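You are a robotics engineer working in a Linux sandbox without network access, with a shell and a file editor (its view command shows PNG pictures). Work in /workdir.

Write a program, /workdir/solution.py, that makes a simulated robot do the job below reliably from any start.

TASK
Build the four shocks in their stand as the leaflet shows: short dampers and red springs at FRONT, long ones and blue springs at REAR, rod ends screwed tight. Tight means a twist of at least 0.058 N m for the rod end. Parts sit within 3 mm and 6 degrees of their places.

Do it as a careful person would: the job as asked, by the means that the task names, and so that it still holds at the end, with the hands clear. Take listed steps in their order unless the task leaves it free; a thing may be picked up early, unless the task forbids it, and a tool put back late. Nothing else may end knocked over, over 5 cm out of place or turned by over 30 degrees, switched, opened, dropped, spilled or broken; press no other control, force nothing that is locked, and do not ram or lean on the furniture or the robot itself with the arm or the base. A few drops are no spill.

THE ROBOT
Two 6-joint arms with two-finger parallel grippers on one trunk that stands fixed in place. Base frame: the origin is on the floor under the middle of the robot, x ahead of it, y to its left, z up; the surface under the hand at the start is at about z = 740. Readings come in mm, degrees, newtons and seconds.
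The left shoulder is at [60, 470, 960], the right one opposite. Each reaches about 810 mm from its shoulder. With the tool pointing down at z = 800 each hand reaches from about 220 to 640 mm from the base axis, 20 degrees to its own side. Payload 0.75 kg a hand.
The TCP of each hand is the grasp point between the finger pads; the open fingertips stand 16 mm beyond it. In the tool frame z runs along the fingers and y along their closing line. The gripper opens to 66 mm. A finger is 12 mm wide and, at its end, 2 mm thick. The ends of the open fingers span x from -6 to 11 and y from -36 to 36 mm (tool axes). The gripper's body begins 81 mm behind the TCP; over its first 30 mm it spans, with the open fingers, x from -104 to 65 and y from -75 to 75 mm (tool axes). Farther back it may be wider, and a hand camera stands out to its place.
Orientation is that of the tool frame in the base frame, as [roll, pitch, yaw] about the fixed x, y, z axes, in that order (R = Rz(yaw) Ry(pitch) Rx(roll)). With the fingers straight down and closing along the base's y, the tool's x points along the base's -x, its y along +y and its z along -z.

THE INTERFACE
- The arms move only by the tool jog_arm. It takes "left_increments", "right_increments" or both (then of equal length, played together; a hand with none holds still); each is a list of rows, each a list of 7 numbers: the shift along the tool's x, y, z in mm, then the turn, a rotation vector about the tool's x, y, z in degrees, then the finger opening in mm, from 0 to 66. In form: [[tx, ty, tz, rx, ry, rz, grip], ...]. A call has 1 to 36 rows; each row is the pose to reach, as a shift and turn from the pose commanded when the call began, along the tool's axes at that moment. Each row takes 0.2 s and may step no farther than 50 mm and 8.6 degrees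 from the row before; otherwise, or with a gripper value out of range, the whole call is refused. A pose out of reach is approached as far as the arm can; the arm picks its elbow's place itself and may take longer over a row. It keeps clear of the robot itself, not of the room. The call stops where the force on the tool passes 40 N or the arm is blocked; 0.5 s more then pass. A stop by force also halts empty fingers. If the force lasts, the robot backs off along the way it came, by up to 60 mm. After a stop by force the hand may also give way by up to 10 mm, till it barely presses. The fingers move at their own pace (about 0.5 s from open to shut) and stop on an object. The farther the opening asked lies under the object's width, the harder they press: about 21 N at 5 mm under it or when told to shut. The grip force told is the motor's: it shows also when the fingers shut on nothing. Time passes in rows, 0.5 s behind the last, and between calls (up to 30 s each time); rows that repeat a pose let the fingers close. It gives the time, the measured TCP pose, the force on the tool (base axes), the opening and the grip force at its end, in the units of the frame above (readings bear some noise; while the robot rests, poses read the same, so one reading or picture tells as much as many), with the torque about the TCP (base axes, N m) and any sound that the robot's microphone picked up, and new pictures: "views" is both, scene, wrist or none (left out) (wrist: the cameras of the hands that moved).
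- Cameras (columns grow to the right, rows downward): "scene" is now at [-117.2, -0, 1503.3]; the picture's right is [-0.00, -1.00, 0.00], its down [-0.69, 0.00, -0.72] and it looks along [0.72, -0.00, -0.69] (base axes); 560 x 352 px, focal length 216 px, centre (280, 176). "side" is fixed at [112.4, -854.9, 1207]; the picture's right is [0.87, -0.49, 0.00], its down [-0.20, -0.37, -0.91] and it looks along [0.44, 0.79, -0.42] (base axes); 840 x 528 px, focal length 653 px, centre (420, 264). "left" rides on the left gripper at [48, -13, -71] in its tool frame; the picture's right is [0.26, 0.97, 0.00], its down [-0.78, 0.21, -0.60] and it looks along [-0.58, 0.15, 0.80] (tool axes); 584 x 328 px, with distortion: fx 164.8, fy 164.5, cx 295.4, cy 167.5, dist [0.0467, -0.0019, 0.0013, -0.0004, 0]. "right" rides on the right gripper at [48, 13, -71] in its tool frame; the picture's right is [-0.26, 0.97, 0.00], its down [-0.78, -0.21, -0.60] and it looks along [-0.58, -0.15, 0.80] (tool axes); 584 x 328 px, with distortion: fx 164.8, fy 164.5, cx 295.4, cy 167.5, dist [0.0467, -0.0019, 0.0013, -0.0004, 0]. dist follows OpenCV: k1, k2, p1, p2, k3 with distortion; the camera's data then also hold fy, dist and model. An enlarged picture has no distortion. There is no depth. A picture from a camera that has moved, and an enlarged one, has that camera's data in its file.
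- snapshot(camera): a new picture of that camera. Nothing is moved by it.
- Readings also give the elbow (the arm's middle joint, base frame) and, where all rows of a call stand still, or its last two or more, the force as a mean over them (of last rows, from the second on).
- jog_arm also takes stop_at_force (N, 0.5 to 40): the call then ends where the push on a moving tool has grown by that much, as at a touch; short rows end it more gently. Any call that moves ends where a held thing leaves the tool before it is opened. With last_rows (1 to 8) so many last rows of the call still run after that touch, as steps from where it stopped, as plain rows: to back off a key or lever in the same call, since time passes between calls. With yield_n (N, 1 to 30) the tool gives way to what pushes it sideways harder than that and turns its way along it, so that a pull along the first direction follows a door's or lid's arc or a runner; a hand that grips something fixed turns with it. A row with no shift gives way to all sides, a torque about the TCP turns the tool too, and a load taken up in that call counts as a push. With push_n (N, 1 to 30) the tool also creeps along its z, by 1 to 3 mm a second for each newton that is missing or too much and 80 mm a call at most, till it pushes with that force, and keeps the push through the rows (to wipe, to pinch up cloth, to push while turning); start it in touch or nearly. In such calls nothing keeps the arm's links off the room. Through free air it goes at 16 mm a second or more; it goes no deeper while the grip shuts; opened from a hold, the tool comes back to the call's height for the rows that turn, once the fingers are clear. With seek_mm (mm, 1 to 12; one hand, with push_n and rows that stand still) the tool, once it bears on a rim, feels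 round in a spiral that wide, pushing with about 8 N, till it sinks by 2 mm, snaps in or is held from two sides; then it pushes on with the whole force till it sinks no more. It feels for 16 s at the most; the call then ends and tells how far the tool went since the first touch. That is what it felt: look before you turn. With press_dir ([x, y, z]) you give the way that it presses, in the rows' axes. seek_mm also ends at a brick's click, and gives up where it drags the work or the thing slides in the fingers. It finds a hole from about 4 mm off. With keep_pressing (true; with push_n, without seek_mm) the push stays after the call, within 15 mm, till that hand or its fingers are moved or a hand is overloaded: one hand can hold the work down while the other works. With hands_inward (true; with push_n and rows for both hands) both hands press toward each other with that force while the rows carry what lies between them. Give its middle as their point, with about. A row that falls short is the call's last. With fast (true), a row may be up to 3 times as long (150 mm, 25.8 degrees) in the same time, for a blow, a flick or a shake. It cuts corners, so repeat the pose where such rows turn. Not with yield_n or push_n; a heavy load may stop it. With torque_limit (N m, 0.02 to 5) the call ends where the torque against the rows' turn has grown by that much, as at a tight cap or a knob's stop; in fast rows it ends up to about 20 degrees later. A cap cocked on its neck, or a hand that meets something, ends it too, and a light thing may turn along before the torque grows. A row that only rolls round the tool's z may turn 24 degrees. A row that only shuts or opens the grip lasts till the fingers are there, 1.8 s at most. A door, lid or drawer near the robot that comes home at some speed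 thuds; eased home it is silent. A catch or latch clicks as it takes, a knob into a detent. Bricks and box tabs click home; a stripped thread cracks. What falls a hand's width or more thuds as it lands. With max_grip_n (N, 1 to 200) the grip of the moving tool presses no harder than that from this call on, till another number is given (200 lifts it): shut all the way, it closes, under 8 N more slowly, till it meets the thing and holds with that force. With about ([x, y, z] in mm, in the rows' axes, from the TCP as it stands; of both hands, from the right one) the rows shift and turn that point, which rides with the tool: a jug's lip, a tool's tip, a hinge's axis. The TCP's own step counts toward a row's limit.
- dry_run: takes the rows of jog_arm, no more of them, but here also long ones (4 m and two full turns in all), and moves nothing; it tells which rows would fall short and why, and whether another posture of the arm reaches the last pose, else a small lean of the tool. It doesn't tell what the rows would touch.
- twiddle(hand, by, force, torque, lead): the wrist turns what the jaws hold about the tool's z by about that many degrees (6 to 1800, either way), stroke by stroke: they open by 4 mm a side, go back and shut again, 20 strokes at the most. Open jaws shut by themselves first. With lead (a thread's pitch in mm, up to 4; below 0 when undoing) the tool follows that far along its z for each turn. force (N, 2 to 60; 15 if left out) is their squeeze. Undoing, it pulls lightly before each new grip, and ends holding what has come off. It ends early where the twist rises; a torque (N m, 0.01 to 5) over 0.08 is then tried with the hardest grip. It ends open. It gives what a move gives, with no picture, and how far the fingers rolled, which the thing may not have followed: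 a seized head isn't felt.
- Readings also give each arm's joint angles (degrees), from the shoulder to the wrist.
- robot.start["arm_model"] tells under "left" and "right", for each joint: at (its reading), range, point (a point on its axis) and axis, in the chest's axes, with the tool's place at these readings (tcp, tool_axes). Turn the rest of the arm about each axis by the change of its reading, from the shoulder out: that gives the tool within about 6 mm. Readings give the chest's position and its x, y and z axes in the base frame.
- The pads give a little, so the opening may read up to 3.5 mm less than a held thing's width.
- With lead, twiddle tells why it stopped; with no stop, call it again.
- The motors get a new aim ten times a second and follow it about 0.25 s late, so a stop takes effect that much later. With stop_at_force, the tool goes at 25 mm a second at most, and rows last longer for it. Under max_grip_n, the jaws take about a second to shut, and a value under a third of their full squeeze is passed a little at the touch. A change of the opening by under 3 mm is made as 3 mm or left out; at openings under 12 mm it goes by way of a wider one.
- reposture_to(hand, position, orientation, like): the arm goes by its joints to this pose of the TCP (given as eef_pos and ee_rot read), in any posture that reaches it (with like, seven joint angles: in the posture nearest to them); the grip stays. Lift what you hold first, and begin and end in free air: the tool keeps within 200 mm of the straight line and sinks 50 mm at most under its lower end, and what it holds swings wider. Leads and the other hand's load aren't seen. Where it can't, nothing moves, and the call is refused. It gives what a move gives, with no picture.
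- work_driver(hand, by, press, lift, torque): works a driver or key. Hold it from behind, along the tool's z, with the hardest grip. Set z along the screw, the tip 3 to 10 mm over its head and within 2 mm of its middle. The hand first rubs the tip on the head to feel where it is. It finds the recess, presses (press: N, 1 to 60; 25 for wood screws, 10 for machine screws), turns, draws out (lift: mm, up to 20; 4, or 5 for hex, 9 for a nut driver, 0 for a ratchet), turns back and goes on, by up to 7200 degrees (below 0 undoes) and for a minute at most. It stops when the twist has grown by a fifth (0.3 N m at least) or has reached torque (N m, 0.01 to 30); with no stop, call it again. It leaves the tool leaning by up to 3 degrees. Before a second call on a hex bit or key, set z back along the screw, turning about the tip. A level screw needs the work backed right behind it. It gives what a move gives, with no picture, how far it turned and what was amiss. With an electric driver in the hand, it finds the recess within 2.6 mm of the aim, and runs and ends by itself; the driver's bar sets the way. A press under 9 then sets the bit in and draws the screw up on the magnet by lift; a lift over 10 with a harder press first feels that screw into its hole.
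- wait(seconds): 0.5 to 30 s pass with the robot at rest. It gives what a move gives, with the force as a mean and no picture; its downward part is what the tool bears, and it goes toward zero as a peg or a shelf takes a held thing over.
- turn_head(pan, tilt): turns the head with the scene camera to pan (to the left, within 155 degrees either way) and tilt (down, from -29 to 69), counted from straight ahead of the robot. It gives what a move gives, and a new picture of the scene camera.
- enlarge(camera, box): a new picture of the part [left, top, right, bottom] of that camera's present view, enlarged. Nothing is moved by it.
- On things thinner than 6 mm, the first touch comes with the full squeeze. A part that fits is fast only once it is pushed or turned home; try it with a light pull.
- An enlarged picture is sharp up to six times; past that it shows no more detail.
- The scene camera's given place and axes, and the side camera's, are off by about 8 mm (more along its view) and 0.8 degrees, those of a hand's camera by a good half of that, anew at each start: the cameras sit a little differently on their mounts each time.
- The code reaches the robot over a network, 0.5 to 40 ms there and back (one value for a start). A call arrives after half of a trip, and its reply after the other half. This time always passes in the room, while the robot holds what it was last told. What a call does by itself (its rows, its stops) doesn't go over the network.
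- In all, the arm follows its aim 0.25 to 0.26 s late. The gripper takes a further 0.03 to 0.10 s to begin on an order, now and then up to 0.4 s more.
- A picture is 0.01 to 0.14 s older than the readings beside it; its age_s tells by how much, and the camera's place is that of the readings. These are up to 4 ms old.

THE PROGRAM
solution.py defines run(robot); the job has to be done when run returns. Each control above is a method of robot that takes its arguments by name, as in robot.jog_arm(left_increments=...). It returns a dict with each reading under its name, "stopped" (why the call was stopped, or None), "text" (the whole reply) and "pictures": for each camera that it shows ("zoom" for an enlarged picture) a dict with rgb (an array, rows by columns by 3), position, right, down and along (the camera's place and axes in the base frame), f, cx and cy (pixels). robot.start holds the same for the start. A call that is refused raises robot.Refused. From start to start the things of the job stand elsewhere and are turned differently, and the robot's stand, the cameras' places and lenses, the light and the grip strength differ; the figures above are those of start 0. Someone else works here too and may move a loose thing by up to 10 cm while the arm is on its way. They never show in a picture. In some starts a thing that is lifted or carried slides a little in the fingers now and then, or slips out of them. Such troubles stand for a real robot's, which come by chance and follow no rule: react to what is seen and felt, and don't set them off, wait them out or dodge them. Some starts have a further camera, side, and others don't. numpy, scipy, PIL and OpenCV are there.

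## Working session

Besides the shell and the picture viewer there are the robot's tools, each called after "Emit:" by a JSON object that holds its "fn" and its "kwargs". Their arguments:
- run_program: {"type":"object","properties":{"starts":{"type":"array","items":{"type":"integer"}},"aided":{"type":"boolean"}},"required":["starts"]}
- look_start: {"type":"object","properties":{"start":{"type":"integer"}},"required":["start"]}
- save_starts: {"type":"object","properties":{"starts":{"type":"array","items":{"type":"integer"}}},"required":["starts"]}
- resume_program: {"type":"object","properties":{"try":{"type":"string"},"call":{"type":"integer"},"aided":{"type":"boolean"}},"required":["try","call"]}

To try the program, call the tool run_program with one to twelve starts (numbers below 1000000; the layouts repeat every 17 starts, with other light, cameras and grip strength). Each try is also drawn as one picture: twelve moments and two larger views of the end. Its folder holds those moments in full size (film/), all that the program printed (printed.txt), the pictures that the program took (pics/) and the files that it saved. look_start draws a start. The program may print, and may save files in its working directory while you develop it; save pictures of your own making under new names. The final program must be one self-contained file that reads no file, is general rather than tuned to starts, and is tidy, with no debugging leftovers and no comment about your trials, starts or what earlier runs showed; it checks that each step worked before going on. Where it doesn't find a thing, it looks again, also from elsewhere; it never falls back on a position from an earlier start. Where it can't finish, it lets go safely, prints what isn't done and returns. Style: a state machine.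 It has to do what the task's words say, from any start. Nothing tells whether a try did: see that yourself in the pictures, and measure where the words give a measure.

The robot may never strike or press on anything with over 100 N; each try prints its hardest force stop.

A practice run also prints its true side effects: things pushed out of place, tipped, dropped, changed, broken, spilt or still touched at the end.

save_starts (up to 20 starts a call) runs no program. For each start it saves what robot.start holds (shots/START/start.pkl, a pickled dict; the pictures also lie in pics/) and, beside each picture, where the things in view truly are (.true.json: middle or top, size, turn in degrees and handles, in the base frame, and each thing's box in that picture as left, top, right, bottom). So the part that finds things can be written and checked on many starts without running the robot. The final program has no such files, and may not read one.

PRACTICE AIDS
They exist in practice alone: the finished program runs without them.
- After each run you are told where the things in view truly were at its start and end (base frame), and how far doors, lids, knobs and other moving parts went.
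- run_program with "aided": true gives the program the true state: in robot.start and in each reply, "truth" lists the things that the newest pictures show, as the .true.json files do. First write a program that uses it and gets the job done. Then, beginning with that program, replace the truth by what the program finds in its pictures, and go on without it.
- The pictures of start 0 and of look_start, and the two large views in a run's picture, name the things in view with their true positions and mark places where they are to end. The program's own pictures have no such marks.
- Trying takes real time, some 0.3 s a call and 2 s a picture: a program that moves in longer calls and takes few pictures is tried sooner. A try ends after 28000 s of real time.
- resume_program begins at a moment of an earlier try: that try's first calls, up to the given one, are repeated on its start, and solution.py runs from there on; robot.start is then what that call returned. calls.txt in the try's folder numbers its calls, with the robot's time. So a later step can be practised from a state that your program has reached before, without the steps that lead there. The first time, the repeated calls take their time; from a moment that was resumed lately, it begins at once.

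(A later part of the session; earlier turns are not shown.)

```bash
cd /workdir && cat src/c_arm.py
```

```text
# ---------------------------------------------------------------- arms

class Arm:
    """One arm: its kinematics, their calibration, and moves that allow for the joints' friction.

    Joint vectors hold waist, shoulder, elbow, forearm roll, wrist pitch and wrist roll.
    """

    # Standard errors of the joint zeros, the camera's seat, the base's place, the links' flex and the base's tilt.
    DOUBT = np.r_[[3.0] * 6, [4.0] * 3, [0.5] * 3, 50.0, 50.0, 10.0, [1.0] * 3, 0.3, 0.3]
    # Per joint: lag = sag + sag per load + direction * (play + play per load), and how far each term is in doubt.
    FRICTION = np.array([[0, 0, 0.15, 0], [0, -1.65, 0.15, 1.15], [0, -0.3, 0.2, 0.2],
                         [0, -0.8, 0.2, 0.1], [0, -0.3, 0.2, 0.1], [0, 0, 0.2, 0]])
    FRICTION_DOUBT = np.outer([0.05, 0.3, 0.15, 0.12, 0.12, 0.08], [0.7, 1.0, 0.5, 0.7])

    def __init__(self, robot, side):
        self.robot, self.side = robot, side
        start = robot.start
        model = start["arm_model"][side]
        used = [0, 1, 3, 4, 5, 6]
        shoulder, elbow, wrist = np.array(model["point"])[[1, 3, 5]]
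        self.shoulder = shoulder + start["chest position"]
        self.lengths = norm(np.array([elbow - shoulder, wrist - elbow, model["tcp"] - wrist]))
        bend = angle(elbow - shoulder, Z) * np.sign((elbow - shoulder)[:2] @ (wrist - shoulder)[:2]) - model["at"][1]
        self.mirror = model["axis"][0][2]
        self.signs = np.array([self.mirror, 1, 1, self.mirror, 1, self.mirror])
        self.zeros = np.array([0, bend, -bend, 0, 0, 0])
        self.limits = np.array(model["range"])[used] + self.zeros[:, None]
        self.limits[2, 0], self.limits[4, 0] = 4.0, 2.0
        self.used = used
        self.calibration = np.zeros(len(self.DOUBT))
        self.sightings = []
        self.held, self.adrift = None, True
        self.drift = np.zeros(6)
        self.read(start)
        self.aim = self.forward(self.q)
        self.grip = self.gap
        camera, (p, R) = View(start["pictures"][side]), self.aim
        self.camera_seat = R.T @ (camera.p - p), R.T @ camera.R
        self.friction = self.FRICTION.copy()
        self.friction_doubt = np.array([np.diag(row ** 2) for row in self.FRICTION_DOUBT])

    # --- kinematics as the motors read them

    def chain(self, q):
        upper = rot_z(q[..., 0]) @ rot_y(q[..., 1])
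        fore = upper @ rot_y(q[..., 2])
        R = fore @ rot_z(q[..., 3]) @ rot_y(q[..., 4]) @ rot_z(q[..., 5])
        elbow = self.shoulder + self.lengths[0] * upper[..., 2]
        wrist = elbow + self.lengths[1] * fore[..., 2]
        return elbow, wrist, wrist + self.lengths[2] * R[..., 2], R

    def forward(self, q):
        return self.chain(q)[2:]

    def inverse(self, p, R):
        a, b, c = self.lengths
        d = p - c * R[..., 2] - self.shoulder
        elbow = np.degrees(np.arccos(np.clip((dot(d, d) - a * a - b * b) / (2 * a * b), -1, 1)))
        waist = atan2(d[..., 1], d[..., 0])
        shoulder = atan2(norm(d[..., :2]), d[..., 2]) - atan2(b * sin(elbow), a + b * cos(elbow))
        M = (rot_z(waist) @ rot_y(shoulder + elbow)).mT @ R
        return stack(waist, shoulder, elbow, atan2(M[..., 1, 2], M[..., 0, 2]),
                     atan2(norm(M[..., :2, 2]), M[..., 2, 2]), atan2(M[..., 2, 1], -M[..., 2, 0]))

    def load(self, q):
        """Gravity's lever on each joint, about 1 at full stretch."""
        elbow, wrist, p, R = self.chain(q)
        out, middle, moment = heading(q[..., 0]), (wrist + p) / 2, np.cross(R[..., 2], -Z)
        return stack(0, dot(middle - self.shoulder, out) / 600, dot(middle - elbow, out) / 350,
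                     dot(moment, unit(wrist - elbow)), dot(moment, (R @ rot_z(-q[..., 5]))[..., 1]), 0)

    # --- calibrated kinematics

    def flex(self, q, c):
        return c[:6] + np.r_[0, c[15], c[16], c[17], c[17], 0] * self.load(q)

    def to_world(self, p, c):
        return self.shoulder + (p - self.shoulder) @ rot([c[18], c[19], 0]).T + c[12:15] - MAT_HEIGHT * Z

    def model_pose(self, q, c):
        p, R = self.forward(q + self.flex(q, c))
        return self.to_world(p, c), rot([c[18], c[19], 0]) @ R

    def camera_in_tool(self, c=None):
        c = self.calibration if c is None else c
        return self.camera_seat[0] + c[6:9], rot(c[9:12]) @ self.camera_seat[1]

    def pose(self):
        """The hand's true pose in the world."""
        p, R = self.model_pose(self.q, self.calibration)
        return p + self.drift[:3], rot(self.drift[3:]) @ R

    def camera(self):
        (p, R), (seat, axes) = self.pose(), self.camera_in_tool()
        return p + R @ seat, R @ axes

    def joints(self, p, R):
        """The joint readings at which the hand truly has this pose."""
        c = self.calibration
        tilt = rot([c[18], c[19], 0]).T
        place = self.shoulder + (p - self.drift[:3] + MAT_HEIGHT * Z - c[12:15] - self.shoulder) @ tilt.T
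        q = self.inverse(place, tilt @ rot(-self.drift[3:]) @ R)
        return q - self.flex(q - c[:6], c)

    def links(self, q):
        """Points along the arm's two links, in the world."""
        elbow, wrist = self.chain(q)[:2]
        return self.to_world(np.r_[np.linspace(self.shoulder, elbow, 6), np.linspace(elbow, wrist, 8)], self.calibration)

    def margin(self, q):
        """Degrees left to the nearest joint limit or singular posture."""
        return np.minimum(q - self.limits[:, 0], self.limits[:, 1] - q).min(-1)

    def calibrate(self):
        def misfit(c):
            seat, axes = self.camera_in_tool(c)
            rows = [c / self.DOUBT]
            for q, seen_p, seen_R, errors in self.sightings:
                p, R = self.model_pose(q, c)
                rows.append(np.r_[seen_p - p - R @ seat, rotvec(seen_R @ (R @ axes).T)]
                            / np.hypot(errors, [0.3, 0.3, 0.3, 0.08, 0.08, 0.08]))
            return np.concatenate(rows)

        fit = least_squares(misfit, self.calibration, loss="soft_l1", f_scale=2.0, x_scale=self.DOUBT, max_nfev=15)
        self.calibration, self.drift = fit.x, np.zeros(6)
        return np.abs(fit.fun[len(fit.x):]).reshape(-1, 6).max(1)

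    # --- readings and pictures

    def read(self, reply):
        """Takes the joint angles from a reply, made finer by the pose that it gives."""
        q = np.array(reply[self.side + "_joint angles"])[self.used] * self.signs + self.zeros
        seen_p = np.array(reply[self.side + "_eef_pos"])
        seen_R = Rotation.from_euler("xyz", reply[self.side + "_ee_rot"], degrees=True).as_matrix()

        def misfit(joints):
            p, R = self.forward(joints)
            return np.r_[(seen_p - p) / 0.06, rotvec(seen_R @ R.T) / 0.04, (q - joints) / 0.04]

        error = misfit(q)
        slope = np.array([error - misfit(q + 0.01 * e) for e in np.eye(6)]).T / 0.01
        self.q = q + np.linalg.lstsq(slope, error, rcond=None)[0]
        self.gap = reply[self.side + "_finger_gap"]
        self.reply = reply

    def placed(self, picture, mat=None):
        """The picture as a view in the world; the pose read with it brings the joints up to date."""
        view = View(picture, mat)
        R = view.R @ self.camera_seat[1].T
        p = view.p - R @ self.camera_seat[0]
        self.q = self.q + wrap(self.inverse(p, R) - self.inverse(*self.forward(self.q)))
        view.p, view.R = self.camera()
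        self.hide_fingers(view)
        return view

    def hide_fingers(self, view):
        p, R = self.pose()
        for finger in finger_points(self.gap, zs=(16, 0, -20, -40, -54)):
            view.block(finger @ R.T + p, 0.6 * view.scale(p))

    def look(self, doubt=1.0):
        """A wide picture; where it shows the grid, the hand's pose is corrected by it."""
        view = self.placed(self.robot.snapshot(camera=self.side)["pictures"][self.side])
        view.errors = GridLocator(view).locate(doubt)
        if view.errors is not None and doubt <= 1:
            p, R = self.camera()
            known = np.array([0.6, 0.6, 0.6, 0.15, 0.15, 0.15]) ** 2
            gain = known / (known + view.errors ** 2)
            turn = gain[3:] * rotvec(view.R @ R.T)
            shift = gain[:3] * (view.p - p) + np.cross(np.radians(turn), self.pose()[0] - p)
            self.drift = self.drift + np.r_[shift, turn]
            view.p, view.R = self.camera()
        return view

    def enlarged(self, wide, middle, half):
        middle = np.clip(middle, half, wide.size - half)
        box = [int(round(x)) for x in np.r_[middle - half, middle + half]]
        return self.placed(self.robot.enlarge(camera=self.side, box=box)["pictures"]["zoom"], wide.mat).lit_like(wide)

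    def zoom(self, wide, points, margin=6.0, most=6.0):
        """An enlarged picture that holds these world points with a margin (mm) round them."""
        points = np.atleast_2d(points)
        wide.p, wide.R = self.camera()
        local = (points - wide.p) @ wide.R
        uv = wide.pixels(local)
        pad = margin * wide.focal[0] / max(local[:, 2].min(), 20.0)
        middle = (uv.min(0) + uv.max(0)) / 2
        half = wide.size / 2 * np.clip(((np.ptp(uv, axis=0) + 2 * pad) / wide.size).max(), 1 / most, 0.9)
        return self.enlarged(wide, middle, half)

    def panorama(self, power=4.2):
        """The half of the wide view that the shut fingers leave free, stitched from enlarged pictures."""
        wide = self.placed(self.robot.snapshot(camera=self.side)["pictures"][self.side])
        focal, half = power * wide.focal[0], wide.size / (2 * power)
        size = (focal * np.array([3.0, 1.1])).astype(int)
        lens = np.array([[focal, 0, 1.5 * focal], [0, focal, focal], [0, 0, 1]])
        rgb, best = np.zeros((size[1], size[0], 3), np.float32), np.zeros(size[::-1], np.uint8)
        inland = np.minimum.outer(*(np.minimum(np.arange(n), np.arange(n)[::-1]) for n in wide.size[::-1])).astype(np.uint8)
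        for v in np.linspace(half[1], wide.centre[1] - 0.5 * half[1], 3):
            for u in np.linspace(1.25 * half[0], wide.size[0] - 1.25 * half[0], 5):
                tile = self.enlarged(wide, np.array([u, v]), half)
                (fx, fy), (cx, cy) = tile.focal, tile.centre
                warp = lens @ self.camera()[1].T @ tile.R @ np.linalg.inv([[fx, 0, cx], [0, fy, cy], [0, 0, 1]])
                depth = cv2.warpPerspective(inland, warp, size)
                rgb[depth > best] = cv2.warpPerspective(tile.rgb, warp, size)[depth > best]
                best = np.maximum(best, depth)
        p, R = self.camera()
        view = View(dict(rgb=rgb, f=focal, cx=lens[0, 2] + 0.5, cy=lens[1, 2] + 0.5, position=p,
                         right=R[:, 0], down=R[:, 1], along=R[:, 2]), wide.mat)
        view.blocked[best < 2] = 1
        self.hide_fingers(view)
        view.errors = GridLocator(view).locate(1.0)
        return view

    # --- moves

    def lag_terms(self, q, direction):
        load = self.load(q)
        return np.c_[np.ones(6), load, direction, direction * np.abs(load)]

    def lag(self, q, direction):
        """How far the command has to lead the joints while they slide that way (0: stay put)."""
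        return (self.friction * self.lag_terms(q, direction)).sum(1)

    def jitter(self, turning=True):
        """Standard error, in each joint, of the aim that the motors get; it is less while the aim does not turn."""
        p, R = self.forward(self.q)
        shaken = [self.inverse(p + 0.3 * e, R) for e in np.eye(3)] + [self.inverse(p, rot(0.25 * turning * e) @ R) for e in np.eye(3)]
        return norm(wrap(np.array(shaken) - self.inverse(p, R)).T)

    def learn_friction(self, lag, direction, pushed):
        terms, jitter = self.lag_terms(self.q, direction), self.jitter()
        for j in np.flatnonzero(pushed):
            doubt = self.friction_doubt[j] + np.diag((0.06 * self.FRICTION_DOUBT[j]) ** 2)
            variance = terms[j] @ doubt @ terms[j] + jitter[j] ** 2 + 0.06 ** 2
            surprise = lag[j] - self.friction[j] @ terms[j]
            gain = doubt @ terms[j] / (variance * max(1.0, surprise ** 2 / variance / 4))
            self.friction[j] += gain * surprise
            self.friction_doubt[j] = doubt - np.outer(gain, terms[j] @ doubt)

    def send(self, commands, **options):
        """Plays (joints, opening) commands, one a row, with rows put between those too far apart.

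        Returns why the robot stopped if the options ask for a stop; any other stop is trouble.
        """
        poses, (p0, R0), grip0 = [], self.aim, self.grip
        for q, grip in commands:
            p, R = self.forward(np.clip(q, self.limits[:, 0] + 0.05, self.limits[:, 1] - 0.05))
            turn = rotvec(R0.T @ R)
            steps = int(max(norm(p - p0) / 48, norm(turn) / 8.4)) + 1
            poses += [(p0 + (p - p0) * k / steps, R0 @ rot(turn * k / steps), grip) for k in range(1, steps + 1)]
            p0, R0 = p, R
        while poses:
            count = len(poses) if len(poses) <= 36 else min(36, len(poses) - 6)
            (p0, R0), batch, poses = self.aim, poses[:count], poses[count:]
            far = [k for k, pose in enumerate(batch) if norm(rotvec(R0.T @ pose[1])) > 150]
            if far:
                batch, poses = batch[:far[0]], batch[far[0]:] + poses
            rows = [[*map(float, np.r_[R0.T @ (p - p0), rotvec(R0.T @ R)]), float(grip)] for p, R, grip in batch]
            reply = self.robot.jog_arm(**{self.side + "_increments": rows}, **options)
            self.aim, self.grip = batch[-1][:2], batch[-1][2]
            self.read(reply)
            p, R = self.forward(self.q)
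            if reply["stopped"] or norm(p - self.aim[0]) > 70 or norm(rotvec(R @ self.aim[1].T)) > 14:
                self.aim, self.adrift = (p, R), True
                if options and reply["stopped"]:
                    return reply["stopped"]
                raise Trouble(f"the {self.side} arm was held up: {reply['stopped'] or 'it fell short'}")
        return None

    def anchor(self, q):
        """Goes to a posture by an absolute command, after which the aim is known exactly."""
        p, R = self.forward(q)
        joints = np.zeros(7)
        joints[self.used] = (q - self.zeros) * self.signs
        self.read(self.robot.reposture_to(hand=self.side, position=p.tolist(), like=joints.tolist(),
                                          orientation=Rotation.from_matrix(R).as_euler("xyz", degrees=True).tolist()))
        self.aim, self.adrift = (p, R), False

    def regain(self):
        """After a stop the aim is not known: lifts the hand clear and anchors it there."""
        if self.adrift:
            self.shift(45 * Z)
            self.anchor(self.q + self.lag(self.q, np.zeros(6)))

    def leading(self, path, grip):
        """The commands that draw the joints along these postures, and the way in which each joint slides last."""
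        commands, last, direction = [], self.q, np.zeros(6)
        for q in path:
            step = q - last
            moving = np.abs(step) > 0.02
            direction = np.where(moving, np.sign(step), direction)
            last = np.where(moving, q, last)
            commands.append((q + self.lag(q, direction), grip))
        return commands, direction

    def glide(self, path, grip=None, dwell=3, free=True):
        """Follows a list of joint postures and ends with the command in the middle of the joints' play."""
        grip = self.grip if grip is None else grip
        (commands, direction), goal = self.leading(path, grip), path[-1]
        self.send(commands + commands[-1:] * dwell + [(goal + self.lag(goal, np.zeros(6)), grip)])
        if free:
            self.learn_friction(commands[-1][0] - self.q, direction, (direction != 0) & (np.abs(self.q - goal) < 2.5))

    def relax(self):
        """Takes off whatever force the hand exerts."""
        self.send([(self.q + self.lag(self.q, np.zeros(6)), self.grip)])

    def line(self, poses, step=25.0, start=None):
        """Joint postures along straight pieces through these poses."""
        path, (p0, R0) = [], start or self.pose()
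        for p, R in poses:
            turn = rotvec(R0.T @ R)
            steps = int(max(norm(p - p0) / step, norm(turn) / min(7.0, step))) + 1
            path += [self.joints(p0 + (p - p0) * k / steps, R0 @ rot(turn * k / steps)) for k in range(1, steps + 1)]
            p0, R0 = p, R
        return path

    def sweep(self, q0, q1):
        """Postures along a straight line in the joints."""
        steps = int(max(np.abs(q1 - q0) / [3.5, 3.5, 4, 5, 5, 6.5])) + 1
        return [q0 + (q1 - q0) * k / steps for k in range(1, steps + 1)]

    def cone(self, point, pad, R, turn):
        """Postures that turn the tool from R round the upright through the point, with that point of the tool on it."""
        return [self.joints(point - turned @ pad, turned) for turned in rot_z(np.linspace(0, turn, int(abs(turn) / 7) + 2)[1:]) @ R]

    def bulk(self):
        """Points over the hand and what it holds, in the tool's frame."""
        return np.concatenate([gripper_points(self.gap)] + ([self.held.in_hand()] if self.held else []))

    def over(self, p, R, ceiling):
        """The place straight over p at which the hand and what it holds clear the ceiling."""
        return p + max(ceiling - p[2] - (self.bulk() @ R[2]).min(), 0) * Z

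    def rise(self, ceiling):
        p, R = self.pose()
        if self.over(p, R, ceiling)[2] > p[2] + 4:
            self.move(self.over(p, R, ceiling), R)

    def swing(self, p, R, ceiling, walls, grip=None):
        """Goes to a pose by the joints, with the shoulder raised wherever the way would dip under the ceiling or meet a wall."""
        path, bulk = np.array(self.sweep(self.q, self.joints(p, R))), self.bulk()
        raised = np.zeros(len(path))
        for k, q in enumerate(path[:-1]):
            spare = min(20, 7 * (k + 1), 7 * (len(path) - 1 - k))
            while raised[k] < 40:
                place, axes = self.model_pose(q - raised[k] * np.eye(6)[1], self.calibration)
                points = bulk @ axes.T + place
                if points[:, 2].min() > ceiling + spare - 3 and walls.clearance(points) > spare / 2:
                    break
                raised[k] += 1
        apart = np.abs(np.subtract.outer(*[np.arange(len(path))] * 2))
        path[:-1, 1] -= (raised - 3 * apart).max(1)[:-1]
        self.glide(list(path), grip)

    def move(self, p, R, grip=None, step=25.0, free=True):
        self.glide(self.line([(p, R)], step), grip, free=free)

    def settle(self, p, R, within=0.4, tries=6, point=np.zeros(3), weights=(1, 1, 0.5)):
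        """Corrects the pose until that point of the tool is within so many mm of its place."""
        for attempt in range(tries + 1):
            now_p, now_R = self.pose()
            error = norm((p + R @ point - now_p - now_R @ point) * weights)
            if attempt == tries or error < within and norm(rotvec(R @ now_R.T)) < 1.0:
                return error
            self.move(p, R)

    def squeeze(self, opening):
        """Works the fingers alone; returns the gap that they come to."""
        self.read(self.robot.jog_arm(**{self.side + "_increments": [[0.0] * 6 + [float(opening)]] * 2}))
        self.grip = opening
        return self.gap

    def spot(self, point):
        """Where that point of the tool is in the world."""
        p, R = self.pose()
        return p + R @ point

    def shift(self, step):
        """Shifts the command without turning it, which keeps the aim steady."""
        p, R = self.aim
        self.send([(self.inverse(p + step, R), self.grip)])

    def lower(self, point, entry, R, depth, clear=16.0):
        """Lowers a point of the tool onto entry and up to depth beyond it; returns how deep it got.

        The steps keep within the fan of directions in which no joint has to turn back.
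        """
        out = unit((entry - self.shoulder) * [1, 1, 0])
        side = np.cross(Z, out)
        elbow, wrist = self.chain(self.joints(entry - R @ point, R))[:2]
        least, most = (link[2] / dot(link, out) for link in (wrist - elbow, wrist - self.shoulder))
        slant = min(-0.05, most - 0.15)
        start = entry - R @ point + clear * (Z - slant * out) - 2.8 * side
        self.move(start + 8 * (Z - slant * out) - 3 * side, R)
        q = self.joints(start, R)
        sliding = np.sign(q - self.q) * [0, 0, 0, 1, 1, 1] + [1, 1, 1, 0, 0, 0]
        self.send([(q + self.lag(q, sliding), self.grip)] * 2)
        parked, last_aside, stalled, lowest = False, np.inf, 0.0, np.inf
        while True:
            offset = self.spot(point) - entry
            trace(offset @ np.array([out, side, Z]).T)
            height, aside = offset[2], -dot(offset, side)
            if height < lowest - 0.4:
                lowest, stalled = height, 0.0
            if height < -depth or stalled > (4.5 if height < 2 else 9):
                return -height
            down = np.clip(0.3 * abs(height), 1.0, 2.5)
            wide = dot(offset, out) + slant * max(height, 0)
            outward = np.clip(slant * down * (height > 0) - 0.45 * (wide - 0.2) * (height > 0), (least - 0.15) * down, most * down)
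            if parked or height < 0.5:
                sideways = 0.0
            elif aside < 0.65:
                parked, sideways = True, -1.3
            else:
                sideways = np.clip(0.5 * (aside - 0.3), 0.2, 1.6) + 0.25 * (last_aside - aside < 0.1)
            self.shift(outward * out + sideways * side - down * Z)
            last_aside, stalled = aside, stalled + down
```

```bash
cd /workdir && cat src/d_parts.py src/d_sight.py
```

```text
# ---------------------------------------------------------------- the parts and the gripper

def ring(radius, z, count=32):
    a = np.arange(count) * 360.0 / count
    return stack(radius * cos(a), radius * sin(a), z)


def lathe(*profile):
    """Corner points of a convex turned piece with these (radius, height) steps."""
    return np.concatenate([ring(radius, z) for radius, z in profile])


def eye(z, *profile):
    """A turned piece on edge at that height, with its bore along x."""
    return lathe(*profile)[:, ::-1] + z * Z


def patch(half_x, half_y, y):
    return np.array([[sx * half_x, y + sy * half_y, 0.0] for sx in (-1, 1) for sy in (-1, 1)])


def block(xs, ys, zs, step):
    """Points over the surface of a box."""
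    axes = [np.linspace(low, high, int((high - low) / step) + 2) for low, high in (xs, ys, zs)]
    points = np.stack(np.meshgrid(*axes), -1).reshape(-1, 3)
    return points[((points == points.min(0)) | (points == points.max(0))).any(1)]


PAD = np.array([2.7, 0.0, 11.0])    # middle of the fingertips' pads in the tool frame
FINGER = np.array([[-68, -30, 26, 5, 31], [-40, -27, 26, 4, 29], [-20, -18, 18, 3, 19],
                   [0, -9, 12, 1, 9], [16, -2, 8, 0, 2]], float)    # z, x from, x to, y from, y to
HAND = [((-40, 30), (-76, 76), (-108, -68)), ((-45, 28), (-32, 32), (-240, -108)),
        ((-117, -55), (-28, 28), (-152, -92)), ((40, 70), (-24, 24), (-88, -60))]
HAND_POINTS = np.concatenate([block(*box, step=24) for box in HAND])


def finger_points(gap, zs=(16, 12, 7, 1, -6, -14, -22, -31, -40, -54, -68)):
    x0, x1, y0, y1 = (np.interp(zs, FINGER[:, 0], column) for column in FINGER.T[1:])
    finger = np.concatenate([stack(x, y + gap / 2, zs) for x in (x0, (x0 + x1) / 2, x1) for y in (y0, y1)])
    return finger, finger * [1, -1, 1]


def gripper_points(gap):
    return np.concatenate([*finger_points(gap), HAND_POINTS])


class Shape:
    """Convex pieces of one colour, and covers that may hide some of their outline.

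    On a creased shape each piece's outline also shows against the pieces listed after it.
    """

    def __init__(self, colour, pieces, covers=(), solid=True, creased=False):
        self.colour, self.pieces, self.covers = colour, list(pieces), list(covers)
        self.solid, self.creased, self.roughness = solid, creased, 0.06 if solid else 0.3


def damper_shape(neck, tab=False):
    pieces = [lathe((9.75, 35), (9.75, neck - 8.5), (6.7, neck - 6.2)), lathe((6.7, neck - 6.2), (5.8, neck))]
    if tab:
        pieces.append(np.array([[x * sx, y * sy, z] for x, y, z in ((3.1, 3.4, 0), (3.1, 6, 3.8), (3.1, 6, 14.7))
                                for sx in (-1, 1) for sy in (-1, 1)]))
    return Shape("black", pieces, [lathe((11.5, 14.7), (11.5, 24.5)), lathe((13, 28), (13, 35))])


CUP = Shape("white", [lathe((12.5, 8.5), (7, 14)), lathe((12.5, 4.5), (12.5, 8.5))], creased=True)
STAND_TOP, RACK_TOP, BOARD_TOP = 25.5, 22.0, 13.8
SLOT_PLACES = 56.0 * np.array([1.5, 0.5, -0.5, -1.5])    # along the stand, from FRONT to REAR
STAND = [Shape("red", [patch(19, 12, 56)]), Shape("blue", [patch(19, 12, -56)]),
         Shape("black", [patch(3.9, 6.4, y) for y in SLOT_PLACES])]
ROD_END = Shape("black", [lathe((5.1, 0), (5.5, 0.4), (5.5, 9.7), (3.7, 13)),
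                          eye(18, (6.1, -3.7), (7, -2.9), (7, 2.9), (6.1, 3.7))])


KINDS = ["damper", "spring", "cup", "rod end"]    # in the leaflet's order
TAB = 14.7


class Part:
    """A part with its foot at p and its axis along R's z; an eye's bore runs along R's x."""

    def __init__(self, kind, long=False, p=np.zeros(3), R=np.eye(3)):
        self.kind, self.p, self.R = kind, np.array(p, float), R
        self.round = kind in ("spring", "cup")
        self.long = long and kind in ("damper", "spring")
        self.extra = extra = 16.0 * self.long
        self.neck = neck = 73.0 + 12 * self.long
        # Outline as (radius, top) steps; height of its coloured middle; height, gap and opening of its grip.
        self.steps, self.middle, self.waist, self.gaps, self.opening = {
            "damper": ([(6.5, TAB), (13, 35), (9.75, neck), (2, 108 + extra)], 14 + neck / 2, neck - 19, (16.5, 20), 30),
            "spring": ([(12.5, 58 + extra)], 29 + extra / 2, 44 + extra, (21.5, 25.5), 36),
            "cup": ([(12.5, 9), (9.5, 14)], 9, 8.5, (21.5, 25.5), 36),
            "rod end": ([(5.5, 11), (7, 25)], 9, 18.5, (6, 14.2), 26)}[kind]
        self.height, self.radius = self.steps[-1][1], max(self.steps)[0]
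        self.shape = {"damper": damper_shape(neck), "cup": CUP, "rod end": ROD_END,
                      "spring": Shape("blue" if long else "red", [lathe((11.9, 0.3), (11.9, 57.7 + extra))], solid=False)}[kind]
        self.seat = None

    def __str__(self):
        return {"damper": ("short ", "long "), "spring": ("red ", "blue ")}.get(self.kind, [""])[self.long] + self.kind

    def moved(self, p, R):
        part = copy.copy(self)
        part.p, part.R = np.array(p, float), R
        return part

    def hull(self):
        """Sets of points round the part as it stands, one for each step of its outline."""
        bottoms = [0] + [top for _, top in self.steps]
        return [lathe((radius, bottom), (radius, top)) @ self.R.T + self.p for (radius, top), bottom in zip(self.steps, bottoms)]

    def in_hand(self):
        return np.concatenate(self.moved(*self.seat).hull())

    def at(self, height):
        return self.p + height * self.R[:, 2]

    def upright(self):
        return self.R[2, 2] > 0.9

    def beads(self):
        """The part as a row of balls: x, y, z and radius."""
        heights = np.linspace(4, self.height - 4, int(self.height / 8) + 1)
        return np.array([[*self.at(h), next(radius for radius, top in self.steps if top >= h)] for h in heights])

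    def posts(self):
        """The part as upright posts: rows of x, y, radius and top."""
        if self.upright():
            return [[*self.at(top)[:2], radius, self.at(top)[2]] for radius, top in self.steps]
        return [[x, y, radius, z + radius] for x, y, z, radius in self.beads()]

    def distance(self, other):
        a, b = self.beads()[:, None], other.beads()
        return (norm(a[..., :3] - b[..., :3]) - a[..., 3] - b[..., 3]).min()

    def rests(self):
        """The ways in which the part may rest, the usual one first: its middle's height over the floor, and attitudes."""
        def turned(tilt, period=360, roll=0):
            return rot_z(np.arange(0, period, 15.0)) @ rot_y(tilt) @ rot_z(roll)

        upright = np.eye(3)[None]
        return {"damper": [(self.middle - TAB, upright), (11.3, turned(95))],
                "spring": [(self.middle, upright), (12.5, turned(90))],
                "cup": [(self.middle, upright), (12.5, turned(90))],
                "rod end": [(self.middle, turned(0, 180)), (5.1, turned(95)), (6.2, turned(85, roll=90))]}[self.kind]

    def resting(self, point, R, height=None):
        """The part with that attitude and with its middle, or that height of its axis, at the point."""
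        return self.moved(point - (self.middle if height is None else height) * R[:, 2], R)

    def floor(self):
        return max(np.concatenate(self.hull())[:, 2].min(), 0.0)


class Slab:
    """A block on the mat; with a slope it leans back along its own x."""

    def __init__(self, middle, yaw, half, top, slope=0.0):
        self.middle, self.yaw, self.half, self.top, self.slope = middle * [1, 1, 0], yaw, half, top, slope

    def aside(self, points):
        u, v, z = np.moveaxis((points - self.middle) @ rot_z(self.yaw), -1, 0)
        return np.maximum(np.abs(u - self.slope * z) - self.half[0], np.abs(v) - self.half[1])

    def pegs(self):
        along = heading(self.yaw + 90)
        return [[*(self.middle + y * along)[:2], 2.5, self.top + 7] for y in (-63, -21, 21, 63) if self.top == BOARD_TOP]

    def corners(self):
        return np.concatenate([patch(*self.half, 0) + z * Z for z in (0, self.top)]) @ rot_z(self.yaw).T + self.middle


class Obstacles:
    """Everything on the mat as upright posts and slabs; higher is always clearer."""

    ROOM = 12.0
    TILES = stack(np.arange(5.0, 1000, 10)[:, None], np.arange(-795.0, 800, 10), 0)

    def __init__(self, posts, slabs):
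        self.posts, self.slabs = np.array(posts, float).reshape(-1, 4), slabs
        self.tops = np.full(self.TILES.shape[:2], -np.inf)
        for x, y, radius, top in self.posts:
            low, high = (self.tile(np.array([x, y]) + sign * (radius + self.ROOM)) for sign in (-1, 1))
            area = self.tops[low[0]:high[0] + 1, low[1]:high[1] + 1]
            np.maximum(area, top, out=area)
        for slab in slabs:
            self.tops = np.maximum(self.tops, np.where(slab.aside(self.TILES) < self.ROOM + 7, slab.top, -np.inf))

    def tile(self, xy):
        return np.clip((xy + [0, 800]) // 10, 0, np.array(self.tops.shape) - 1).astype(int)

    def ceiling(self):
        return max(self.posts[:, 3].max(initial=0), 60.0) + 14

    def clearance(self, points, floor=0.0):
        """The least distance, up to ROOM, from each set of points to an obstacle that rises above the floor."""
        def distance(aside, above):
            return np.hypot(np.maximum(aside, 0), np.maximum(above, 0)) + np.minimum(np.maximum(aside, above), 0)

        tile = self.tile(points[..., :2])
        close = points[..., 2] < self.tops[tile[..., 0], tile[..., 1]] + self.ROOM
        near, least = points[close], np.full(close.shape, self.ROOM)
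        room = np.full(len(near), self.ROOM)
        for x, y, radius, top in self.posts:
            some = np.flatnonzero((np.abs(near[:, 0] - x) < radius + self.ROOM) & (np.abs(near[:, 1] - y) < radius + self.ROOM))
            room[some] = np.minimum(room[some], distance(norm(near[some, :2] - [x, y]) - radius, near[some, 2] - top))
        for slab in self.slabs:
            if slab.top > floor + 3:
                room = np.minimum(room, distance(slab.aside(near), near[:, 2] - slab.top))
        least[close] = room
        return least.min(-1)
# ---------------------------------------------------------------- fitting shapes to pictures

def evidence(view, shape, point):
    """Where the picture has the shape's colour; a spring's coils are closed into one patch."""
    colour = view.colour(shape.colour)
    if shape.solid:
        return colour
    reach = 7.0 * view.scale(point)
    key = shape.colour, round(np.log(reach) * 4)
    if key not in view.maps:
        pad = int(reach) + 2
        away = cv2.distanceTransform(np.pad(colour < 0.5, pad, constant_values=True).astype(np.uint8), cv2.DIST_L2, 5)
        depth = cv2.distanceTransform((away < reach).astype(np.uint8), cv2.DIST_L2, 5)[pad:-pad, pad:-pad]
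        view.maps[key] = cv2.GaussianBlur(ramp(depth - reach, -1.0, 1.0).astype(np.float32), (0, 0), 1.0)
    return view.maps[key]


def outline(view, shape, p, R, spacing=0.8):
    """Points of the shape (in its own frame) that make its outline in the view, and the outward normals."""
    hulls = []
    for points in shape.pieces + shape.covers:
        uv = view.project(points @ R.T + p)
        order = cv2.convexHull(uv.astype(np.float32), returnPoints=False)[:, 0]
        along = np.roll(uv[order], -1, 0) - uv[order]
        hulls.append((points[order], uv[order], unit(along[:, ::-1] * [1, -1]), norm(along)))
    found, scale = [], view.scale(p)
    for k, (points, uv, normals, lengths) in enumerate(hulls[:len(shape.pieces)]):
        ends = np.cumsum(lengths)
        at = np.arange(0, ends[-1], max(spacing * scale, ends[-1] / 150))
        edge = np.searchsorted(ends, at, "right")
        share = ((ends[edge] - at) / lengths[edge])[:, None]
        spots = share * points[edge] + (1 - share) * np.roll(points, -1, 0)[edge]
        beyond = view.project(spots @ R.T + p) + 0.3 * scale * normals[edge]
        free = np.ones(len(at), bool)
        for _, corners, outward, _ in hulls[:k] + ([] if shape.creased else hulls[k + 1:]):
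            free &= (beyond @ outward.T - dot(corners, outward)).max(1) > 0
        found.append((spots[free], normals[edge][free]))
    return [np.concatenate(column) for column in zip(*found)]


def match(views, shape, p, R, shifts=np.zeros((1, 3))):
    """For each shift of the pose: how far the shape's colour is inside its outline and not outside (1 at best)."""
    hits, count, whole = 0.0, 0.0, 5
    for view in views:
        if not view.inside(view.project(p), -60 * view.scale(p)):
            continue
        points, normals = outline(view, shape, p, R, spacing=1.6)
        step = (1.2 * view.scale(p) + 1.0) * normals
        uv = view.project(points @ R.T + p + shifts[:, None])
        colour = evidence(view, shape, p)
        seen = view.inside(uv + step) * (1 - sample(view.blocked, uv + step)) * (1 - sample(view.blocked, uv - step))
        inner, outer = sample(colour, uv - step), sample(colour, uv + step)
        hits = hits + (seen * inner * (1 - (0.4 if shape.creased else 0.8) * outer)).sum(1)
        count, whole = count + seen.sum(1), max(whole, len(points))
    return np.zeros(len(shifts)) + hits / np.maximum(count, 0.62 * whole * min(len(views), 2))


def spread(radius, step, axes=(X, Y)):
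    """Shifts that fill a disc."""
    ticks = step * np.arange(-int(radius / step), int(radius / step) + 1)
    shifts = np.stack(np.meshgrid(ticks, ticks), -1).reshape(-1, 2)
    return shifts[norm(shifts) <= radius] @ np.array(axes)


def search(views, shape, poses, shifts):
    """The best of these poses under the best of these shifts, as (score, p, R)."""
    best = (-1.0, None, None)
    for p, R in poses:
        scores = match(views, shape, p, R, shifts)
        if scores.max() > best[0]:
            best = scores.max(), p + shifts[scores.argmax()], R
    return best


def edges(view, shape, p, R, reach):
    """The outline's points in view, their normals, and where along these the picture has the shape's edge."""
    points, normals = outline(view, shape, p, R)
    scale = view.scale(p)
    uv = view.project(points @ R.T + p)
    side = int(max(0.35 * scale, 2))
    span = int(max(reach * scale, 2))
    band = uv[:, None] + normals[:, None] * np.arange(-span - side, span + side + 1)[:, None]
    near = slice(span, span + 2 * side + 1)
    seen = view.inside(band[:, near]).all(1) & (sample(view.blocked, band[:, near]).max(1) < 0.5)
    points, normals, uv, band = points[seen], normals[seen], uv[seen], band[seen]
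    if not seen.any():
        return points, normals, np.zeros(0), np.zeros(0)
    colour = sample(evidence(view, shape, p), band)
    values = np.sqrt(sample(view.rgb, band) / view.mat[1]) if shape.solid else colour[..., None]
    slope = norm(ndimage.gaussian_filter1d(values, max(1.0, 0.08 * scale), axis=1, order=1, mode="nearest"))
    usable = view.inside(band, 2) * (1 - sample(view.blocked, band))
    strength = (slope * usable)[:, side:-side] * colour[:, :-2 * side] * (1 - (0.4 if shape.creased else 0.9) * colour[:, 2 * side:])
    strength *= 1 - 0.4 * np.linspace(-1, 1, 2 * span + 1) ** 2
    peak, rows = strength[:, 1:-1].argmax(1) + 1, np.arange(len(points))
    before, top, after = (slope[rows, peak + side + k] for k in (-1, 0, 1))
    fine = np.clip(0.5 * (before - after) / np.minimum(before - 2 * top + after, -1e-6), -1, 1)
    quality = np.minimum(strength[rows, peak] / 0.012, 1) ** 2
    return points, normals, dot(uv, normals) + peak - span + fine, quality


def fit(views, shapes, p, R, doubt, pivot=None, frame=np.eye(3), start=None, reaches=(2.5, 1.5, 0.8, 0.5)):
    """Refines a pose by the shapes' edges in the views; returns it and the share of the outline that fits.

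    doubt holds the standard errors of the given pose: shifts along the frame's axes and turns round the pivot.
    """
    pivot, doubt = p if pivot is None else pivot, np.array(doubt, float)

    def posed(x):
        turn = rot(frame @ x[3:])
        return pivot + turn @ (p - pivot) + frame @ x[:3], turn @ R

    x, share = np.zeros(6), 0.0
    if start is not None:
        x[3:] = rotvec(start[1] @ R.T) @ frame
        x[:3] = (start[0] - posed(x)[0]) @ frame
    for reach in reaches:
        found = [(view, shape, *edges(view, shape, *posed(x), reach)) for view in views for shape in shapes]
        quality = np.concatenate([item[-1] for item in found])
        if len(quality) < 10:
            return *posed(x), 0.0

        def misfit(x):
            now_p, now_R = posed(x)
            return np.concatenate([(seen - dot(view.project(points @ now_R.T + now_p), normals)) / view.scale(p)
                                   for view, _, points, normals, seen, _ in found])

        noise = np.concatenate([np.full(len(points), shape.roughness + 0.5 / view.scale(p)) for view, shape, points, *_ in found])
        for step in range(4):
            error = misfit(x)
            slope = np.array([error - misfit(x + 0.01 * e) for e in np.eye(6)]).T / 0.01
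            weight = quality / (2 * noise) ** 2 / (1 + (error / np.maximum(reach * 0.6 ** step, 1.5 * noise)) ** 2) ** 2
            x = x + np.linalg.solve(slope.T @ (slope * weight[:, None]) + np.diag(doubt ** -2),
                                    slope.T @ (weight * error) - x / doubt ** 2)
        share = ((np.abs(misfit(x)) < 0.15 + 1.5 * noise) & (quality > 0.3)).mean()
    return *posed(x), share
```

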